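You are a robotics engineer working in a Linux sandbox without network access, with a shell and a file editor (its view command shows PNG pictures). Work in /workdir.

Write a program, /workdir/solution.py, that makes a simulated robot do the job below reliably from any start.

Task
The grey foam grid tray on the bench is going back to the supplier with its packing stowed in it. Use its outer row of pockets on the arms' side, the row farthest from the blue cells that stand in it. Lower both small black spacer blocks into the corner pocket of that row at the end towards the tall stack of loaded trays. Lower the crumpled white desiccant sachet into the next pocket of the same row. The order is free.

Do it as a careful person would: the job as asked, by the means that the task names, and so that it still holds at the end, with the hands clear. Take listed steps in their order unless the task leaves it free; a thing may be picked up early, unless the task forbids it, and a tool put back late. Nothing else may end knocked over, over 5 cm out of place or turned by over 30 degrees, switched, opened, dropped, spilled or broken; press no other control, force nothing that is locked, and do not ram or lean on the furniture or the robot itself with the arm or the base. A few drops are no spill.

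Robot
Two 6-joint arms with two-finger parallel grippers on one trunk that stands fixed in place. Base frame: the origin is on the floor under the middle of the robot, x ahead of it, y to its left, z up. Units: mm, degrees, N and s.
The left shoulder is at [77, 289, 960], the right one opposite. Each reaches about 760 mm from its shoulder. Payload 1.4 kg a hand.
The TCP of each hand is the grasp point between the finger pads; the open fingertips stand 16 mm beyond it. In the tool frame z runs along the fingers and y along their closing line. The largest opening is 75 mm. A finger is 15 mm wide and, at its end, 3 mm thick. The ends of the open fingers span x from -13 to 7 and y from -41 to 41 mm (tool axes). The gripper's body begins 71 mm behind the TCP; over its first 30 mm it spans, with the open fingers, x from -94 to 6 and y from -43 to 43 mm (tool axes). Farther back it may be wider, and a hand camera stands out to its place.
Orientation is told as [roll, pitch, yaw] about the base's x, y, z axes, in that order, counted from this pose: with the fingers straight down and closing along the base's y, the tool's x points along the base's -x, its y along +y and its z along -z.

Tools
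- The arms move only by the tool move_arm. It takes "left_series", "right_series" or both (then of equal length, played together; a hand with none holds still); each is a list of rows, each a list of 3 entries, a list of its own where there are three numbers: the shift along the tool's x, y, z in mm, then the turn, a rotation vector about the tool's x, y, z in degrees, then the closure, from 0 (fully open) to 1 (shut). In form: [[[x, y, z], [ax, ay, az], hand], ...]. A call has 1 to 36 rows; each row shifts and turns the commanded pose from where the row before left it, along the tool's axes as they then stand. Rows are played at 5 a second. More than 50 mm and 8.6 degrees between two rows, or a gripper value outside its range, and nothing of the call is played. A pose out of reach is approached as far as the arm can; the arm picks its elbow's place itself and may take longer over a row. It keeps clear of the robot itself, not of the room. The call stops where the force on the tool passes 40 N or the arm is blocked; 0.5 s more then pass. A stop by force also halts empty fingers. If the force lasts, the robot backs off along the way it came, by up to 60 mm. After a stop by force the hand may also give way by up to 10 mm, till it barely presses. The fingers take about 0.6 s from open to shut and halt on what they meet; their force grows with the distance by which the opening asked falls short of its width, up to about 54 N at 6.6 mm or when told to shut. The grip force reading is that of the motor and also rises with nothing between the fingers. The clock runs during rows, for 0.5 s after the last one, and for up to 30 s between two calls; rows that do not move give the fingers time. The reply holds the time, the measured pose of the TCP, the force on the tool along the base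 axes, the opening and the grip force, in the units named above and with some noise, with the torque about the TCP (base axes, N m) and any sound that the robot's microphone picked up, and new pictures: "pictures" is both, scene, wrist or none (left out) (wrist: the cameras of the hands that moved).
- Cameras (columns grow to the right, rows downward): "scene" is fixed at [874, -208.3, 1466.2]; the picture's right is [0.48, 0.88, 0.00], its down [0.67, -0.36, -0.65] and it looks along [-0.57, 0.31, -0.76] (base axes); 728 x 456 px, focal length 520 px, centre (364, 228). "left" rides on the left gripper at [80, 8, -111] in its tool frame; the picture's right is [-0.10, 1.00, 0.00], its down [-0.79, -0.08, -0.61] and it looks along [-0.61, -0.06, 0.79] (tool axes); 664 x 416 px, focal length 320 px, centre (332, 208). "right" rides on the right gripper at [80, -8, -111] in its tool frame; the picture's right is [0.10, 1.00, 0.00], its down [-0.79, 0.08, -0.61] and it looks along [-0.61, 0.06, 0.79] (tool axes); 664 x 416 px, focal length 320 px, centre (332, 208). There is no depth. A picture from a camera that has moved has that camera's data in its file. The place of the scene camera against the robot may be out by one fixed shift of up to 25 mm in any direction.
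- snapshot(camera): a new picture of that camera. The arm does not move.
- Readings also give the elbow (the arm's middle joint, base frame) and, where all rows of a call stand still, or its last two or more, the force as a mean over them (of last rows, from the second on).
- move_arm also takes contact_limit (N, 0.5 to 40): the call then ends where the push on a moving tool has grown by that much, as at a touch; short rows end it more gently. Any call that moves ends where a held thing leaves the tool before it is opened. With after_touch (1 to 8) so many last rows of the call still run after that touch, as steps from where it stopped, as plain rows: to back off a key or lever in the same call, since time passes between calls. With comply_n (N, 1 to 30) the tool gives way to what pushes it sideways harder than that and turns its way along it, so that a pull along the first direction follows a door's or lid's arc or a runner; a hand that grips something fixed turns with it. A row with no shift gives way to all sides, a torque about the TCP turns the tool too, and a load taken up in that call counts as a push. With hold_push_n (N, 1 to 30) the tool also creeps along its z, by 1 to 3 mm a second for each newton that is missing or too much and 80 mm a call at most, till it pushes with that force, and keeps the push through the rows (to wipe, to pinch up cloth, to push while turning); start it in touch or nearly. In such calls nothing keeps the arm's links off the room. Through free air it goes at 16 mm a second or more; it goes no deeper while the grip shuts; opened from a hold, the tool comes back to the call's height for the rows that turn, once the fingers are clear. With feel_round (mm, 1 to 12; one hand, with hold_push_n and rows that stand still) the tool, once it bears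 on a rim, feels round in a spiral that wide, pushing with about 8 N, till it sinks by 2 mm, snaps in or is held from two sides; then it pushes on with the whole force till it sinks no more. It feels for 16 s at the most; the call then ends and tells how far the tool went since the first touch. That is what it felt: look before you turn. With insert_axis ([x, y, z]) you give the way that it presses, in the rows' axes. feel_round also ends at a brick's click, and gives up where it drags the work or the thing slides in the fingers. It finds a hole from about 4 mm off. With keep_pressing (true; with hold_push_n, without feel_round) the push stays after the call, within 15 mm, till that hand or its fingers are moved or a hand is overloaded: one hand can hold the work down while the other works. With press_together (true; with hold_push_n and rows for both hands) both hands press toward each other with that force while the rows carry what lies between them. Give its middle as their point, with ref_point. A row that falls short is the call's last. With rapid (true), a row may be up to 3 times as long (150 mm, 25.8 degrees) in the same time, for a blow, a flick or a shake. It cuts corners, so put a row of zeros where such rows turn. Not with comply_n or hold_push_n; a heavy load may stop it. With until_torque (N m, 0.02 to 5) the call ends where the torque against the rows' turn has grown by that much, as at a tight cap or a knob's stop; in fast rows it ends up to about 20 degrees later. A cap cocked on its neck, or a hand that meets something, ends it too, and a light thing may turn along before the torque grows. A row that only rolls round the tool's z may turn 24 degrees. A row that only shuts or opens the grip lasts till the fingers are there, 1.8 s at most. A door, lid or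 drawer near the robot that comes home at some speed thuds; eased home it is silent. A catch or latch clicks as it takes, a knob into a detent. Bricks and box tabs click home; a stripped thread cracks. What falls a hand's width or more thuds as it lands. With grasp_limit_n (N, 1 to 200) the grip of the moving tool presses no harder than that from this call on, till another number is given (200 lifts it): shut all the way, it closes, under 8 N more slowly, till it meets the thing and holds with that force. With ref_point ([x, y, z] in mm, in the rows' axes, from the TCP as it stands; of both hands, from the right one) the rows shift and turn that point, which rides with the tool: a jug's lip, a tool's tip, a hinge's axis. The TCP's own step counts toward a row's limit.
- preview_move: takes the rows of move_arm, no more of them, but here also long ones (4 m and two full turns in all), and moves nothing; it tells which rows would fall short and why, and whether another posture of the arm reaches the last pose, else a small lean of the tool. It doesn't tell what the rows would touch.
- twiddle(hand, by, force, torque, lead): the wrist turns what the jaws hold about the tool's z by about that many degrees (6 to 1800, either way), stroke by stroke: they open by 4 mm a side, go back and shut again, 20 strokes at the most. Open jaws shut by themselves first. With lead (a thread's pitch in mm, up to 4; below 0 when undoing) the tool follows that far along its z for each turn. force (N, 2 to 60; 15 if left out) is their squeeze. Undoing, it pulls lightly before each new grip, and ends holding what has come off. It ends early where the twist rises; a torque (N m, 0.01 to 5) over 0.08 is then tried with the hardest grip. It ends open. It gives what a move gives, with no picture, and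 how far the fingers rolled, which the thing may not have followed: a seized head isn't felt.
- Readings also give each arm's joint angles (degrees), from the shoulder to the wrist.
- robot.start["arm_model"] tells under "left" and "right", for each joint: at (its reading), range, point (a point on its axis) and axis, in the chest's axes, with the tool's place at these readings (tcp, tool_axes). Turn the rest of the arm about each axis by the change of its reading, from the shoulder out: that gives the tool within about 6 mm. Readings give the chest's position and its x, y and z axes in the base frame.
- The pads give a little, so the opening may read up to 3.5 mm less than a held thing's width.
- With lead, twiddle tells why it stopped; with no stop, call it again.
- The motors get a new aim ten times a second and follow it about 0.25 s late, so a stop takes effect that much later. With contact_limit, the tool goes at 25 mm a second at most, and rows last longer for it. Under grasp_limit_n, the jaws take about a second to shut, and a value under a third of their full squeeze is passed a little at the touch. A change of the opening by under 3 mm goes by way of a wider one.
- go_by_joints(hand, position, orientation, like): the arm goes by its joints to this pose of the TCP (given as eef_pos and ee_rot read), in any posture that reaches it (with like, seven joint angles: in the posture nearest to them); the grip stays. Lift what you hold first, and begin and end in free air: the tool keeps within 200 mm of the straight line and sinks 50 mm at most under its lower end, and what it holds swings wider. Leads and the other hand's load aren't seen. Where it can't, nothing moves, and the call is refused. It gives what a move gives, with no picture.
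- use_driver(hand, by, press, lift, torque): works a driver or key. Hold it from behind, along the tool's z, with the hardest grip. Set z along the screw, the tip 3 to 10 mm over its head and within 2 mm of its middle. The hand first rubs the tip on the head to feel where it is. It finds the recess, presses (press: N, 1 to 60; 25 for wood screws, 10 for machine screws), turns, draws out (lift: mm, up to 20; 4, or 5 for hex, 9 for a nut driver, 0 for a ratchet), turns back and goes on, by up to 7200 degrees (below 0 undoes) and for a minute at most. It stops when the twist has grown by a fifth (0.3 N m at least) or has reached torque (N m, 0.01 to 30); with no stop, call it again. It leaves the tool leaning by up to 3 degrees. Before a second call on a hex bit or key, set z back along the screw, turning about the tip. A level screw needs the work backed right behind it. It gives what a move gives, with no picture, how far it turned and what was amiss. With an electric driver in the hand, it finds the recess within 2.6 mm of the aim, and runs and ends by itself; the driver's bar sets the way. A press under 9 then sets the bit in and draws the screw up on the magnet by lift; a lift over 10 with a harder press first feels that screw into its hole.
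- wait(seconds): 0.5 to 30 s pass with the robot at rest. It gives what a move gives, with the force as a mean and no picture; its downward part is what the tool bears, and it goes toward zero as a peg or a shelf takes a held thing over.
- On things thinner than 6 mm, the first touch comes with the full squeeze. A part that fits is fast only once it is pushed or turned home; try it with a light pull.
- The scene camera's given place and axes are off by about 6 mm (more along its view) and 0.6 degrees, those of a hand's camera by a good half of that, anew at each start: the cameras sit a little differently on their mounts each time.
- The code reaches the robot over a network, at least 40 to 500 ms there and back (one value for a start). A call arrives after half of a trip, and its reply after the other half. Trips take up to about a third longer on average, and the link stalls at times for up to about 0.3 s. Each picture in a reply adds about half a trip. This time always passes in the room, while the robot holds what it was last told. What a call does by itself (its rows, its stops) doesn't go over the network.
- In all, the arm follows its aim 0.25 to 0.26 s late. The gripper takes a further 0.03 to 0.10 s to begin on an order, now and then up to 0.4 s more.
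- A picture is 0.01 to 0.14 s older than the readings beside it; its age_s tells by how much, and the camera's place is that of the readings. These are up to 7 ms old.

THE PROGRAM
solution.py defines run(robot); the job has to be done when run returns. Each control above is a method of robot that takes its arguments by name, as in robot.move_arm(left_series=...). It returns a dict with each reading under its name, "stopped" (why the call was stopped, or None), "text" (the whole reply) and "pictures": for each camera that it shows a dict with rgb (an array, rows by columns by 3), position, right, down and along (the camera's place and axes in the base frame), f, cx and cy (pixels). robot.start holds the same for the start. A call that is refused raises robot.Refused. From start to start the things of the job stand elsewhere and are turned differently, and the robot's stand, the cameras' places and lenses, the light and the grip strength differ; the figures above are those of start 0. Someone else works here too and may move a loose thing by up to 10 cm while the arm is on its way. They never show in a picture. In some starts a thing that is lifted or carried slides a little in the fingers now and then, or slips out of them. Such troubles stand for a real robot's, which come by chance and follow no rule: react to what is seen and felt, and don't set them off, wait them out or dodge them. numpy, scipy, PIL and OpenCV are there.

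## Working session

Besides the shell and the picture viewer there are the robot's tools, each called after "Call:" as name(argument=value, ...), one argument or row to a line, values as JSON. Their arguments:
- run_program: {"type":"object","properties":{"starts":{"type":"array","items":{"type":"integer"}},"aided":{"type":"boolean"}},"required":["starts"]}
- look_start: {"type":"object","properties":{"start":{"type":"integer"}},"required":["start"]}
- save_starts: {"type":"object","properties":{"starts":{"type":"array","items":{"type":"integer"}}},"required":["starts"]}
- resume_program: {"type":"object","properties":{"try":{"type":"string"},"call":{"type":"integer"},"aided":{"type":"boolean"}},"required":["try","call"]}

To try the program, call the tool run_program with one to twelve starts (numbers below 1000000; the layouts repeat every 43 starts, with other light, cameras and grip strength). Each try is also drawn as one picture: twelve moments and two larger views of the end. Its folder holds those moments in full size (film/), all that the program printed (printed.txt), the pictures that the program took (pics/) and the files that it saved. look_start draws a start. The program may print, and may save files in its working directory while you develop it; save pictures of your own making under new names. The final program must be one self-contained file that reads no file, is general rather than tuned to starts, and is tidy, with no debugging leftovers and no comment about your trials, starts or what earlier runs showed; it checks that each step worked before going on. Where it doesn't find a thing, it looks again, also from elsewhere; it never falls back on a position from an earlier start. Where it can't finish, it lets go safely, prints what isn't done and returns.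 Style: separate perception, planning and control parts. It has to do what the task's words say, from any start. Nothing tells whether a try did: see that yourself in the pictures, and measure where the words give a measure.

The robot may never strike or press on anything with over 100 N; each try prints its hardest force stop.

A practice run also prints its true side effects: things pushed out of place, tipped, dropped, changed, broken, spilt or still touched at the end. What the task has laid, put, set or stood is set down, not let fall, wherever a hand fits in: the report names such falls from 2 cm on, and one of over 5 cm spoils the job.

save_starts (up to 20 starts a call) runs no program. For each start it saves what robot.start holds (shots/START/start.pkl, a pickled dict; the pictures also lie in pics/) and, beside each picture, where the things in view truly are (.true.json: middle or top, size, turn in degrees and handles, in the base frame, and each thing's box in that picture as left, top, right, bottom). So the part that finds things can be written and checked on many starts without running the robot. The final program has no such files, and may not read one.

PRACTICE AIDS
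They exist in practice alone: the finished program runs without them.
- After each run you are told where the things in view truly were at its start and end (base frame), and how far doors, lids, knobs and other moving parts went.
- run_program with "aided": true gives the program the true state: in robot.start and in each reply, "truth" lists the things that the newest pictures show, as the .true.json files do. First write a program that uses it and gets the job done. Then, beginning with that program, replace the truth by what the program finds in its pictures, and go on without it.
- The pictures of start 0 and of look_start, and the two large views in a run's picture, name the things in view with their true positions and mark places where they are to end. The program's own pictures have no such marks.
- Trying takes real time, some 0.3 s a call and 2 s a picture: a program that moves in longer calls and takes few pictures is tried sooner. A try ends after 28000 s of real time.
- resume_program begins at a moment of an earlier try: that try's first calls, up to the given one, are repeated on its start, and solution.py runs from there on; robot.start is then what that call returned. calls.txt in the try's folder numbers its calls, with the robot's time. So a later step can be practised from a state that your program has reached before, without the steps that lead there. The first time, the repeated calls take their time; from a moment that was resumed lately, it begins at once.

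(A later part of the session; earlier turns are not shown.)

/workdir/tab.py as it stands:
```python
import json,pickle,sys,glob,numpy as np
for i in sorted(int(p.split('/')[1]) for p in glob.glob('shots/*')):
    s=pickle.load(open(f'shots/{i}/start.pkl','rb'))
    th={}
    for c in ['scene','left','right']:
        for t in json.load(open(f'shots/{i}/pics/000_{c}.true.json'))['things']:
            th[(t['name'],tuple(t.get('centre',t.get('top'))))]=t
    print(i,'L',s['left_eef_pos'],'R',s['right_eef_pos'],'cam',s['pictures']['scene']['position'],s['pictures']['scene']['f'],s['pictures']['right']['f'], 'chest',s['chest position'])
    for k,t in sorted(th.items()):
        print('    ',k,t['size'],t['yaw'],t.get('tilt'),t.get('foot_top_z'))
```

```bash
cd /workdir; cat parts/b_vision.py; cat t_reg.py; cat common.py
```

```text
# ======================================================================
# Perception
# ======================================================================

class View:
    """A picture with its camera; `pose` has the columns right, down and along."""

    def __init__(self, picture, pose=None):
        self.rgb = np.asarray(picture["rgb"], np.float32)
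        self.shade = cv2.GaussianBlur(np.log(self.rgb.mean(2) + 8.0), (0, 0), 0.6)
        self.focal = float(picture["f"])
        self.centre = np.array([picture["cx"], picture["cy"]], float)
        axes = np.stack([picture["right"], picture["down"], picture["along"]], 1)
        self.stated = Pose(picture["position"], Rotation.from_matrix(axes).as_matrix())
        self.pose = pose or self.stated
        self.blind = np.zeros(self.shade.shape, np.float32)     # 1 where the hand is in the way

    def project(self, points, pose=None):
        """Pixels of points; those behind the lens land far outside the picture."""
        pose = pose or self.pose
        local = (np.asarray(points, float) - pose.p) @ pose.R
        pixels = self.centre + self.focal * local[..., :2] / np.maximum(local[..., 2:], 5.0)
        return np.where(local[..., 2:] > 5.0, pixels, -1e4)

    def rays(self, pixels):
        plane = (np.asarray(pixels, float) - self.centre) / self.focal
        return unit(np.concatenate([plane, np.ones_like(plane[..., :1])], -1)) @ self.pose.R.T

    def sample(self, image, pixels, outside=0.0):
        """Bilinear values of an image at an array of pixels of any shape."""
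        flat = (np.asarray(pixels).reshape(-1, 2) - 0.5).astype(np.float32)
        count = len(flat)
        padded = np.zeros((count // 1024 + 1, 1024, 2), np.float32)
        padded.reshape(-1, 2)[:count] = flat
        values = cv2.remap(image, padded, None, cv2.INTER_LINEAR,
                           borderMode=cv2.BORDER_CONSTANT, borderValue=outside)
        return values.reshape((-1,) + image.shape[2:])[:count].reshape(pixels.shape[:-1] + image.shape[2:])

    def sees(self, pixels):
        return self.sample(self.blind, pixels, outside=1.0) < 0.01

    def paint(self, image, points, value=1.0, pose=None, grow=0):
        """Fill the outline of a convex solid."""
        pixels = self.project(points, pose)
        pixels = pixels[pixels[:, 0] > -9e3]
        if len(pixels) >= 3:
            hull = cv2.convexHull(np.round(pixels - 0.5).astype(np.int32))
            cv2.fillConvexPoly(image, hull, value)
            if grow:
                cv2.polylines(image, [hull], True, value, 2 * grow + 1)


@dataclass
class Edges:
    """Short straight pieces of a model's outline."""

    middle: np.ndarray
    half: np.ndarray
    bright: np.ndarray      # direction towards the brighter side
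    either: np.ndarray      # true where either side may be the brighter one

    @classmethod
    def along(cls, lines, length):
        """Cut lines (start, end, bright side, either) into pieces of about this length."""
        pieces = []
        for start, end, bright, either in lines:
            start, run = np.array(start, float), np.subtract(end, start)
            count = max(1, round(np.linalg.norm(run) / length))
            pieces += [(start + run * (k + 0.5) / count, run * 0.42 / count, bright, either)
                       for k in range(count)]
        return cls(*(np.array(column) for column in zip(*pieces)))

    def moved(self, pose):
        return Edges(pose.apply(self.middle), self.half @ pose.R.T, self.bright @ pose.R.T, self.either)

    def __getitem__(self, index):
        return Edges(self.middle[index], self.half[index], self.bright[index], self.either[index])


def tray_edges():
    """The rims of the pockets and the two near outer edges of the tray's top."""
    x, y = POCKET_HALF + CHAMFER / 2
    z = -CHAMFER / 2
    lines = []
    for row, column in np.ndindex(*GRID):
        mx, my = PITCH * (row, column)
        for s in (-1, 1):
            lines.append(((mx - x, my + s * y, z), (mx + x, my + s * y, z), (0, s, 0), False))
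            lines.append(((mx + s * x, my - y, z), (mx + s * x, my + y, z), (s, 0, 0), False))
    cx, cy = TRAY_CORNER
    lines.append(((cx, cy + 15, z), (cx, cy + 1000, z), (1, 0, 0), True))
    lines.append(((cx + 15, cy, z), (cx + 900, cy, z), (0, 1, 0), True))
    return Edges.along(lines, 26.0)


TRAY_EDGES = tray_edges()


@dataclass
class Match:
    """Result of aligning a model: the nudge found, its covariance and its support."""

    change: np.ndarray
    covariance: np.ndarray
    support: float          # weighted count of pieces that lie on an edge of the picture
    share: float            # their part of all pieces in view


def trace_edges(view, edges, reach, softness):
    """For each piece in view, the strongest step across it within `reach` pixels."""
    ends = view.project(np.stack([edges.middle - edges.half, edges.middle + edges.half], 1))
    middle = view.project(edges.middle)
    run = ends[:, 1] - ends[:, 0]
    usable = view.sees(ends).all(1) & view.sees(middle) & (np.linalg.norm(run, axis=1) > 2.5)
    index = np.flatnonzero(usable)
    ends, middle, run = ends[index], middle[index], run[index]
    normal = unit(run[:, ::-1] * [-1, 1])
    scale = ((view.project(edges.middle[index] + edges.bright[index]) - middle) * normal).sum(1)
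    normal *= np.where(scale < 0, -1.0, 1.0)[:, None]
    grain = np.clip(np.abs(scale) * softness, 1.0, 4.0)
    span = np.maximum(reach, 2.0 * grain)
    steps = np.linspace(-1, 1, int(np.clip(3 * reach, 8, 32)) | 1)
    line = ends[:, :1] + run[:, None] * np.linspace(0, 1, 10)[:, None]

    def profile(shift):
        offsets = (span[:, None] * steps + shift[:, None])[..., None] * normal[:, None]
        return view.sample(view.shade, line[:, None] + offsets[:, :, None], np.nan).mean(2)

    contrast = np.nan_to_num(profile(grain) - profile(-grain))
    contrast = np.where(edges.either[index, None], np.abs(contrast), contrast)
    peak = np.argmax((contrast * np.exp(-0.5 * steps ** 2))[:, 1:-1], 1) + 1
    before, at, after = (contrast[np.arange(len(peak)), peak + k] for k in (-1, 0, 1))
    fraction = np.clip(0.5 * (before - after) / np.minimum(before - 2 * at + after, -1e-6), -1, 1)
    offset = span * (steps[peak] + fraction * (steps[1] - steps[0]))
    weight = np.clip((at - 0.03) / 0.1, 0, 1)
    return index, middle + offset[:, None] * normal, normal, weight, grain


def align(view, edges, pivot, covariance, reaches, start=None, softness=1.0):
    """Nudge a model about a pivot, within a prior covariance, onto the picture's edges."""
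    change = np.zeros(6) if start is None else np.array(start, float)
    prior = information = np.linalg.inv(covariance)
    centred = edges.moved(Pose(-pivot))
    support = share = 0.0
    for reach in reaches:
        placed = centred.moved(Pose(pivot).nudged(change))
        index, found, normal, weight, grain = trace_edges(view, placed, reach, softness)
        if len(index) < 4:
            return Match(np.zeros(6), covariance, 0.0, 0.0)
        tolerance = np.maximum(0.6 * grain, reach / 5)
        for _ in range(4):
            arm = centred.middle[index] @ rotation(change[3:]).T
            points = pivot + change[:3] + arm
            local = (points - view.pose.p) @ view.pose.R
            slope = np.column_stack([normal, -(normal * local[:, :2]).sum(1) / local[:, 2]])
            slope = (view.focal * slope / local[:, 2:]) @ view.pose.R.T
            jacobian = np.hstack([slope, np.radians(np.cross(arm, slope))])
            miss = ((found - view.project(points)) * normal).sum(1)
            trust = weight / (tolerance ** 2 + miss ** 2) / 4
            information = prior + jacobian.T @ (jacobian * trust[:, None])
            change = change + np.linalg.solve(information, jacobian.T @ (trust * miss) - prior @ change)
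        support = float((weight * np.exp(-0.5 * (miss / (0.8 * grain)) ** 2)).sum())
        share = support / len(index)
    return Match(change, np.linalg.inv(information), support, share)


def register(view, anchor, covariance, starts=1):
    """Place a camera against the tray.

    `anchor` is a pose fixed to the camera, uncertain by `covariance`.  Returns the
    match as a nudge of the anchor.
    """
    spread = np.sqrt(np.diag(covariance))
    widest = view.focal * np.radians(spread[3:].max()) + 2.0 * spread[:3].max()
    reaches = [r for r in (16, 11, 7) if r < 1.3 * widest] + [5, 3, 2]
    draws = np.random.default_rng(0).multivariate_normal(np.zeros(6), covariance, starts)
    draws[0] = 0
    prior = np.linalg.inv(covariance)
    matches = [align(view, TRAY_EDGES, anchor.p, covariance, reaches, draw) for draw in draws]
    best = max(matches, key=lambda m: m.support - 0.25 * m.change @ prior @ m.change)
    tray_as_seen = Pose(anchor.p).nudged(best.change) @ Pose(-anchor.p)
    best.change = anchor.change_to(tray_as_seen.inverse() @ anchor)
    return best


def search_tray(view, turns):
    """Likely tray poses in the base frame, best first, by correlating plan views.

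    `turns` are trial rotations of the camera.  Each result is the tray pose as it
    would be with the camera as stated.
    """
    cell = 5.0
    xs, ys = np.arange(0.0, 1500.0, cell), np.arange(-550.0, 1100.0, cell)
    plane = np.stack(np.broadcast_arrays(xs[:, None], ys, RIM_ABOVE_FLOOR), -1)
    corner = TRAY_CORNER - 10
    templates = np.zeros((4, 140, 150), np.float32)
    for along in np.linspace(-1, 1, 5):
        cells = np.round(((TRAY_EDGES.middle + along * TRAY_EDGES.half)[:, :2] - corner) / cell).astype(int)
        for (i, j), bright, either in zip(cells, TRAY_EDGES.bright, TRAY_EDGES.either):
            if i < templates.shape[1] and j < templates.shape[2]:
                axis = int(bright[1] != 0)
                templates[axis + 2 * either, i, j] = bright[axis]
    found = []
    for spin in turns:
        pose = Pose(view.stated.p, rotation(spin) @ view.stated.R)
        pixels = view.project(plane, pose)
        seen = cv2.erode(view.sees(pixels).astype(np.float32), np.ones((5, 5)))
        plan = cv2.GaussianBlur(view.sample(view.shade, pixels), (0, 0), 0.8)
        slopes = [np.tanh(np.gradient(plan, axis=axis) / 0.05) * seen for axis in (0, 1)]
        slopes = [a * np.clip(1.2 - np.abs(b), 0, 1) for a, b in (slopes, slopes[::-1])]
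        layers = slopes + [np.abs(slope) for slope in slopes] + [seen]
        kernels = list(templates) + [-0.15 * np.abs(templates).sum(0)]
        score = sum(cv2.matchTemplate(cv2.GaussianBlur(layer.astype(np.float32), (0, 0), 0.8), kernel, cv2.TM_CCORR)
                    for layer, kernel in zip(layers, kernels))
        for _ in range(2):
            i, j = np.unravel_index(np.argmax(score), score.shape)
            tray = Pose([xs[i] - corner[0], ys[j] - corner[1], RIM_ABOVE_FLOOR])
            found.append((score[i, j], view.stated @ pose.inverse() @ tray))
            score[max(i - 8, 0):i + 9, max(j - 8, 0):j + 9] = -np.inf
    return [tray for _, tray in sorted(found, key=lambda item: -item[0])]
from lib import *
from common import load
import time,pickle
np.set_printoptions(suppress=True,linewidth=200,precision=1)
def blind(v):
    cv2.fillPoly(v.blind,[np.array([[60,340],[240,150],[265,150],[255,320],[395,330],[400,160],[430,160],[590,330],[500,416],[120,416]])],1)
T=time.time()
for i in range(46):
    s=load(i); out=[]
    for cn in ('scene','left','right'):
        v=View(s['pictures'][cn])
        if cn=='scene': turns=[[0,0,z] for z in (-4,-2,0,2,4)]
        else: blind(v); turns=[[a,b,c] for a in (-2.5,0,2.5) for b in (-2.5,0,2.5) for c in (-3,0,3)]
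        best=None
        for tray in search_tray(v,turns)[:4]:
            v.pose=tray.inverse()@v.stated
            piv=Pose(v.pose.p+v.pose.R[:,2]*(v.pose.p[2]/-v.pose.R[2,2]),v.pose.R)
            m=register(v,piv,np.diag(np.array([8,8,15,2,2,2.])**2))
            pose=piv.nudged(m.change)@piv.inverse()@v.pose
            sc=m.support*m.share
            if best is None or sc>best[0]: best=(sc,m,pose)
        sc,m,pose=best
        if cn=='scene': anchor=Pose(pose.p+pose.R[:,2]*(pose.p[2]/-pose.R[2,2])); anchor=pose.inverse()@anchor
        else: anchor=v.stated.inverse()@Pose(s[cn+'_eef_pos'])
        org=(v.stated@anchor).p-(pose@anchor).p
        out.append(f"{cn} {m.support:4.0f} {m.share:.2f} {org-np.r_[s['pocket'][:2],798]} {rotation_vector(pose.R@v.stated.R.T)}")
    print(i,' | '.join(out),flush=True)
print(time.time()-T)
import json,pickle,glob,numpy as np,cv2
def load(i):
    s=pickle.load(open(f'/workdir/shots/{i}/start.pkl','rb'))
    th={}
    for c in ['scene','left','right']:
        for t in json.load(open(f'/workdir/shots/{i}/pics/000_{c}.true.json'))['things']:
            th[(t['name'],tuple(t.get('centre',t.get('top'))))]=t
    T=list(th.values())
    s['pocket']=np.array([t['top'] for t in T if 'eighth' in t['name']][0])
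    s['blocks']=[t for t in T if 'block' in t['name']]
    s['sachet']=[t for t in T if 'sachet' in t['name']][0]
    return s
def proj(p,P):
    d=np.asarray(P,float)-p['position']
    z=d@p['along']
    return np.stack([p['cx']+p['f']*(d@p['right'])/z,p['cy']+p['f']*(d@p['down'])/z],-1)
def rect(p,z,x0,x1,y0,y1,res=1.0):
    X,Y=np.meshgrid(np.arange(x0,x1,res),np.arange(y0,y1,res),indexing='ij')
    uv=proj(p,np.stack([X,Y,np.full_like(X,z)],-1)).astype(np.float32)
    return cv2.remap(p['rgb'],uv[...,0],uv[...,1],cv2.INTER_CUBIC)
```

```bash
cd /workdir; cat xbase.py; cat x1.py; cat feas.py; python tab.py 2>/dev/null | head -60
```

```text
import numpy as np, pickle
from scipy.spatial.transform import Rotation as Rot
R0=np.diag([-1.,1,-1])
def pose(r,h): return np.array(r[h+'_eef_pos'],float), Rot.from_euler('xyz',r[h+'_ee_rot'],degrees=True).as_matrix()@R0
def ori(yaw,tilt=0,lean=0): return Rot.from_euler('ZXY',[yaw,lean,-tilt],degrees=True).as_matrix()@R0
LOG=[]
class Arm:
    def __init__(s,robot,h):
        s.robot=robot;s.h=h;s.r=robot.start;s.p,s.R=pose(s.r,h);s.R=R0.copy();s.g=0.
    def go(s,p,R=None,g=None,step=25,dstep=6,still=0,**kw):
        p=np.array(p,float);R=s.R if R is None else R; g=s.g if g is None else g
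        rv=Rot.from_matrix(s.R.T@R).as_rotvec()
        n=max(1,int(np.ceil(max(np.linalg.norm(p-s.p)/step,np.degrees(np.linalg.norm(rv))/dstep))))
        rows=[];d=(p-s.p)/n;Rk=s.R
        for k in range(n):
            rows.append([(Rk.T@d).tolist(),np.degrees(rv/n).tolist(),g]);Rk=Rk@Rot.from_rotvec(rv/n).as_matrix()
        rows+=[[[0,0,0],[0,0,0],g]]*still
        while rows:
            k=dict(kw)
            if len(rows)>36: k.pop('pictures',None)
            s.r=s.robot.move_arm(**{s.h+'_series':rows[:36]},**k);rows=rows[36:]
            if s.r['stopped']: break
        s.p,s.R,s.g=p,R,g
        mp,mR=pose(s.r,s.h)
        print(s.h,'to',p.round(),'err',(mp-p).round(1),Rot.from_matrix(mR@R.T).as_rotvec(degrees=True).round(1),'F',s.r[s.h+'_ft_force'],'op',s.r[s.h+'_opening'],s.r[s.h+'_gripper_force'],s.r['stopped'] or '')
        if s.r['stopped']: print(s.r['text'][:400]); s.p,s.R=mp,mR
        if s.r['pictures']: LOG.append(s.r)
        return s.r
def truth(r,name): return [t for t in r['truth'] if name in t['name']]
def run(robot):
    R=Arm(robot,'right');L=Arm(robot,'left')
    P=np.array(truth(robot.start,'eighth')[0]['top'])
    L.go([300,330,1030])
    R.go([330,-130,1000],ori(0),pictures='wrist')
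    if abs(P[0]-483)+abs(P[1]-35)<1:
        L.go([360,90,1040],ori(-90,50))
        for yaw,g in ((0,0),(0,1),(70,0),(-80,0),(-80,1)):
            R.go([340,-130,1020],ori(yaw),g,still=3); LOG[-1]['x']=0
            r=robot.snapshot(camera='left'); LOG.append({**R.r,'pictures':r['pictures']})
        L.go([300,330,1030],ori(0))
    R.go([330,-130,1000],ori(0),0)
    R.go([380,P[1]-100,980],ori(80),pictures='wrist')
    R.go([420,P[1]-150,900],ori(80),pictures='wrist')
    R.go([380,P[1]-150,1000],ori(0,15),pictures='wrist')
    R.go([P[0],P[1],900],ori(0,35),pictures='wrist')
    R.go([P[0],P[1],860],ori(0,35),pictures='wrist')
    R.go([P[0]-50,P[1],850],ori(0,20),pictures='wrist')
    R.go([P[0]-50,P[1]-40,930],ori(0,30))
    R.go([P[0]+50,P[1]-66,930],ori(0,50),pictures='wrist')
    R.go([P[0]+110,P[1]-66,915],ori(0,60),pictures='wrist')
    R.go([P[0]-50,P[1]-170,900],ori(0,20),pictures='wrist')
    R.go([P[0]-50,P[1]-190,850],ori(-40,20),pictures='wrist')
    R.go([P[0]-50,P[1]-190,850],ori(50,20),pictures='wrist')
    pickle.dump(LOG,open('log.pkl','wb'))
from kin0 import *
import sys
def ori(yaw,tilt,lean): return Rot.from_euler('ZXY',np.stack([yaw,lean,-tilt],-1),degrees=True).as_matrix()@R0
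def handpts(w,sg):
    P=[]
    for z,t,x0 in ((16,3,-6),(0,6,-18),(-12,8.4,-31),(-25,13,-47),(-36,17,-60),(-46,21,-88),(-56,24,-88),(-70,26,-88)):
        for x in np.linspace(x0,6,2+(x0<-30)+(x0<-70)):
            for s in (-1,1): P+=[[x,s*(w/2+t),z,0]]+([[x,s*w/2,z,0]] if z>10 else [])
    for x in (-94,-60,-27,6):
        for y in (-45,0,45):
            for z in (-71,-86): P.append([x,y,z,0])
    for z in (-110,-140,-166): P.append([-43.4,0,z,30])
    P+=[[80,-8*sg,-111,17],[55,-7*sg,-113,7],[30,-5*sg,-113,7],[5,-3*sg,-113,7]]
    return np.array(P,float)
def sdbox(q,h):
    d=np.abs(q)-h; return np.linalg.norm(np.maximum(d,0),axis=-1)+np.minimum(d.max(-1),0)
def env(Q,P0,boxes):
    q=Q-np.r_[P0[:2],798]
    tray=sdbox(q-[468,436,-50],np.array([600,523,50]))
    i=np.clip(np.round(q[...,0]/209),0,4);j=np.clip(np.round(q[...,1]/124.6),0,7)
    pk=np.minimum(np.minimum(89-abs(q[...,0]-i*209),38-abs(q[...,1]-j*124.6)),q[...,2]+54)
    tray=np.where(pk>0,np.hypot(pk,np.maximum(q[...,2],0)),tray)
    d=np.minimum(tray,Q[...,2]-700)
    for c,R,h in boxes: d=np.minimum(d,sdbox((Q-c)@R,h))
    return d
def margin(h,p,R,w,P0,boxes):
    H=handpts(w,1 if h=='right' else -1)
    Q=p[:,None]+np.einsum('nij,kj->nki',R,H[:,:3])
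    d=env(Q,P0,boxes)-H[:,3]
    far=H[:,2]<-65
    q,D=ik(h,p,R)
    lim=np.minimum.reduce([513-D,(84-abs(q[:,3]-13.7))*2,(113-abs(q[:,5]))*2,(82-abs(q[:,4]))*2,114-q[:,1]])
    return lim,np.minimum(d[:,~far].min(1),d[:,far].min(1)-3)
def cem(f,lo,hi,n=1500,it=7):
    rng=np.random.default_rng(0);lo=np.array(lo,float);hi=np.array(hi,float)
    X=rng.uniform(lo,hi,(n*3,len(lo)));c=f(X)[0]
    for k in range(it):
        o=np.argsort(c)[:30];X,c=X[o],c[o]
        Y=np.clip(X[rng.integers(0,30,n//2)]+rng.normal(0,1,(n//2,len(lo)))*(hi-lo)*.12*.7**k,lo,hi)
        X=np.vstack([X,Y]);c=np.r_[c,f(Y)[0]]
    x=X[np.argmin(c)]; return x,f(x[None])
def pen(m,want): return np.maximum(want-m,0)**2
np.set_printoptions(suppress=True,linewidth=200)
for i in range(43):
    s=load(i);P0=s['pocket'];B=sorted(s['blocks'],key=lambda b:b['centre'][0])
    bx=[(np.array(b['centre']),Rot.from_euler('z',b['yaw']+90,degrees=True).as_matrix(),np.array([35,17.5,13.5])) for b in B]
    print(i,P0[:2])
    for k,b in enumerate(B):
        best=None
        for flip in (0,180):
            y0=(b['yaw']+90+flip+180)%360-180
            def f(X):
                sx,hh,t,dy,ln,px,dt,py,pl=X.T
                e=np.array([np.cos(np.radians(y0)),np.sin(np.radians(y0)),0])
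                p=np.r_[b['centre'][:2],700]+sx[:,None]*e+hh[:,None]*[0,0,1]
                R=ori(y0+dy,t,ln)
                l1,c1=margin('right',p,R,48+.3*abs(dy).mean(),P0,[bx[1-k]])
                cx=px+(-50 if k else 36)
                Rb=Rot.from_euler('ZXY',np.stack([py,pl,-dt],-1),degrees=True).as_matrix()
                zc=744+abs(Rb[:,2])@[35,17.5,13.5]
                p2=np.stack([P0[0]+cx,P0[1]+0*cx,zc],-1)+np.einsum('nij,nj->ni',Rb,np.stack([sx,0*sx,hh-13.5],-1))
                l2,c2=margin('right',p2,Rb@ori(0*t,t,0*t),39,P0,[])
                tipz=hh-16*np.cos(np.radians(t))+17.5*abs(np.sin(np.radians(ln)))
                tipx=sx+16*np.sin(np.radians(t))
                c=pen(l1,6)+pen(l2,6)+pen(c1,5)+pen(c2,4)+pen(15-tipz,0)+pen(22-abs(tipx),0)+(dy**2+ln**2+dt**2+py**2+pl**2)/60+(sx/15)**2+(t-20)**2/1000
                return c,l1,c1,l2,c2
            x,r=cem(f,[-32,10,-25,-30,-25,-12,-25,-15,-12],[25,34,65,30,25,4,25,15,12])
            if best is None or r[0][0]<best[1][0][0]: best=(x,r,y0)
        print('   block',b['centre'][:2],best[2],best[0].round(),np.array(best[1]).ravel().round(1))
    for h in ('right','left'):
        def f(X):
            sx,hh,t,dy,ln,px,dt,py,pl=X.T
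            p=np.stack([P0[0]+159+sx,P0[1]-66+0*sx,hh],-1)
            l1,c1=margin(h,p,ori(dy,t,ln),65,P0,[])
            Rb=Rot.from_euler('ZXY',np.stack([py,pl,-dt],-1),degrees=True).as_matrix()
            zc=744+abs(Rb[:,2])@[50,8,47.5]
            p2=np.stack([P0[0]+px,P0[1]+124.6+0*px,zc],-1)+np.einsum('nij,nj->ni',Rb,np.stack([sx,0*sx,hh-827],-1))
            l2,c2=margin(h,p2,Rb@ori(0*t,t,0*t),60,P0,[])
            return pen(l1,6)+pen(l2,6)+pen(c1,5)+pen(c2,4)+(dy**2+ln**2+dt**2+py**2+pl**2)/60+(sx/15)**2+(hh-850)**2/100,l1,c1,l2,c2
        x,r=cem(f,[-45,835,0,-25,-20,-22,-25,-18,-15],[30,868,85,25,20,22,25,18,15])
        print('   sachet',h,x.round(),np.array(r).ravel().round(1),flush=True)
0 L [314.6, 112.5, 992.5] R [310.0, -123.4, 993.1] cam [ 874.  -208.3 1466.2] 520.1 320.5 chest [0.1, -0.1, 959.9]
     ('desiccant sachet', (642.0, -31.0, 827.0)) [50.0, 114.0, 95.0] -90.0 0 [779.0, 874.0]
     ('front row eighth pocket', (483.0, 35.0, 744.0)) [76.0, 178.0] -90.0 None None
     ('front row seventh pocket', (483.0, 160.0, 744.0)) [76.0, 178.0] -90.0 None None
     ('spacer block', (437.0, -132.0, 713.0)) [35.0, 70.0, 27.0] -174.0 0 [700.0, 727.0]
     ('spacer block', (543.0, -148.0, 713.0)) [35.0, 70.0, 27.0] -160.0 0 [700.0, 727.0]
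1 L [263.0, 75.9, 1018.8] R [291.5, -162.0, 992.9] cam [ 884.4 -444.1 1467.5] 462.8 320.5 chest [0.1, -0.1, 960.0]
     ('desiccant sachet', (763.0, -103.0, 827.0)) [50.0, 114.0, 95.0] -90.0 0 [779.0, 874.0]
     ('front row eighth pocket', (604.0, -37.0, 744.0)) [76.0, 178.0] -90.0 None None
     ('front row seventh pocket', (604.0, 88.0, 744.0)) [76.0, 178.0] -90.0 None None
     ('spacer block', (625.0, -170.0, 713.0)) [35.0, 70.0, 27.0] 107.0 0 [700.0, 727.0]
     ('spacer block', (717.0, -183.0, 713.0)) [35.0, 70.0, 27.0] 54.0 0 [700.0, 727.0]
2 L [296.1, 151.8, 992.4] R [302.0, -139.8, 992.1] cam [ 970.2 -237.9 1419.2] 485.7 320.5 chest [0.1, -0.1, 960.1]
     ('desiccant sachet', (675.0, -53.0, 827.0)) [50.0, 114.0, 95.0] -90.0 0 [779.0, 874.0]
     ('front row eighth pocket', (516.0, 13.0, 744.0)) [76.0, 178.0] -90.0 None None
     ('front row seventh pocket', (516.0, 138.0, 744.0)) [76.0, 178.0] -90.0 None None
     ('spacer block', (523.0, -108.0, 713.0)) [35.0, 70.0, 27.0] 85.0 0 [700.0, 727.0]
     ('spacer block', (628.0, -123.0, 713.0)) [35.0, 70.0, 27.0] -101.0 0 [700.0, 727.0]
3 L [311.8, 113.5, 993.0] R [261.0, -466.2, 991.1] cam [1003.7  201.3 1471.6] 621.6 320.5 chest [0.1, 0.1, 960.1]
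     ('desiccant sachet', (737.0, -53.0, 827.0)) [50.0, 114.0, 95.0] -90.0 0 [779.0, 874.0]
     ('front row eighth pocket', (578.0, 13.0, 744.0)) [76.0, 178.0] -90.0 None None
     ('front row seventh pocket', (578.0, 138.0, 744.0)) [76.0, 178.0] -90.0 None None
     ('spacer block', (452.0, -130.0, 713.0)) [35.0, 70.0, 27.0] -125.0 0 [700.0, 727.0]
     ('spacer block', (601.0, -128.0, 713.0)) [35.0, 70.0, 27.0] 50.0 0 [700.0, 727.0]
4 L [340.1, 247.1, 992.3] R [266.2, -73.2, 1027.4] cam [ 959.9 -244.8 1337.1] 551.6 320.5 chest [0.2, 0.0, 960.0]
     ('desiccant sachet', (592.0, 48.0, 827.0)) [50.0, 114.0, 95.0] -90.0 0 [779.0, 874.0]
     ('front row eighth pocket', (433.0, 114.0, 744.0)) [76.0, 178.0] -90.0 None None
     ('front row seventh pocket', (433.0, 239.0, 744.0)) [76.0, 178.0] -90.0 None None
     ('spacer block', (342.0, -137.0, 713.0)) [35.0, 70.0, 27.0] -122.0 0 [700.0, 727.0]
     ('spacer block', (501.0, -64.0, 713.0)) [35.0, 70.0, 27.0] -132.0 0 [700.0, 727.0]
5 L [258.5, 83.3, 992.6] R [291.5, -160.7, 1012.9] cam [ 679.9 -434.3 1478.1] 513.7 320.5 chest [0.0, 0.1, 960.1]
     ('desiccant sachet', (751.0, -53.0, 827.0)) [50.0, 114.0, 95.0] -90.0 0 [779.0, 874.0]
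     ('front row eighth pocket', (592.0, 13.0, 744.0)) [76.0, 178.0] -90.0 None None
     ('front row seventh pocket', (592.0, 138.0, 744.0)) [76.0, 178.0] -90.0 None None
     ('spacer block', (556.0, -132.0, 713.0)) [35.0, 70.0, 27.0] 129.0 0 [700.0, 727.0]
     ('spacer block', (649.0, -140.0, 713.0)) [35.0, 70.0, 27.0] -90.0 0 [700.0, 727.0]
6 L [345.0, 234.6, 991.8] R [293.4, -417.0, 989.5] cam [1048.5 -130.1 1529. ] 597.6 320.5 chest [-0.1, 0.2, 960.0]
     ('desiccant sachet', (692.0, 107.0, 827.0)) [50.0, 114.0, 95.0] -90.0 0 [779.0, 874.0]
     ('front row eighth pocket', (533.0, 174.0, 744.0)) [76.0, 178.0] -90.0 None None
     ('front row seventh pocket', (533.0, 298.0, 744.0)) [76.0, 178.0] -90.0 None None
     ('spacer block', (435.0, -110.0, 713.0)) [35.0, 70.0, 27.0] 112.0 0 [700.0, 727.0]
     ('spacer block', (594.0, -54.0, 713.0)) [35.0, 70.0, 27.0] 28.0 0 [700.0, 727.0]
7 L [249.4, 107.6, 1032.2] R [309.8, -120.8, 992.6] cam [ 800.4  213.4 1546.4] 583.0 320.5 chest [0.0, 0.0, 960.2]
     ('desiccant sachet', (667.0, -53.0, 827.0)) [50.0, 114.0, 95.0] -90.0 0 [779.0, 874.0]
     ('front row eighth pocket', (508.0, 13.0, 744.0)) [76.0, 178.0] -90.0 None None
     ('front row seventh pocket', (508.0, 138.0, 744.0)) [76.0, 178.0] -90.0 None None
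     ('spacer block', (354.0, -141.0, 713.0)) [35.0, 70.0, 27.0] 99.0 0 [700.0, 727.0]
     ('spacer block', (572.0, -132.0, 713.0)) [35.0, 70.0, 27.0] 111.0 0 [700.0, 727.0]
8 L [307.5, 251.1, 992.7] R [270.7, -24.2, 992.5] cam [ 741.7 -203.  1538.9] 486.5 320.5 chest [0.1, 0.1, 960.1]
     ('desiccant sachet', (642.0, 151.0, 827.0)) [50.0, 114.0, 95.0] -90.0 0 [779.0, 874.0]
     ('front row eighth pocket', (483.0, 217.0, 744.0)) [76.0, 178.0] -90.0 None None
     ('front row seventh pocket', (483.0, 342.0, 744.0)) [76.0, 178.0] -90.0 None None
     ('spacer block', (409.0, -6.0, 713.0)) [35.0, 70.0, 27.0] 81.0 0 [700.0, 727.0]
     ('spacer block', (606.0, 12.0, 713.0)) [35.0, 70.0, 27.0] 98.0 0 [700.0, 727.0]
9 L [309.4, 122.7, 992.5] R [261.2, -466.1, 990.1] cam [1155.9 -289.8 1440. ] 626.4 320.5 chest [0.0, -0.2, 959.9]
     ('desiccant sachet', (743.0, -53.0, 827.0)) [50.0, 114.0, 95.0] -90.0 0 [779.0, 874.0]
     ('front row eighth pocket', (584.0, 13.0, 744.0)) [76.0, 178.0] -90.0 None None
     ('front row seventh pocket', (584.0, 138.0, 744.0)) [76.0, 178.0] -90.0 None None
     ('spacer block', (480.0, -133.0, 713.0)) [35.0, 70.0, 27.0] -126.0 0 [700.0, 727.0]
     ('spacer block', (560.0, -127.0, 713.0)) [35.0, 70.0, 27.0] 165.0 0 [700.0, 727.0]
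```

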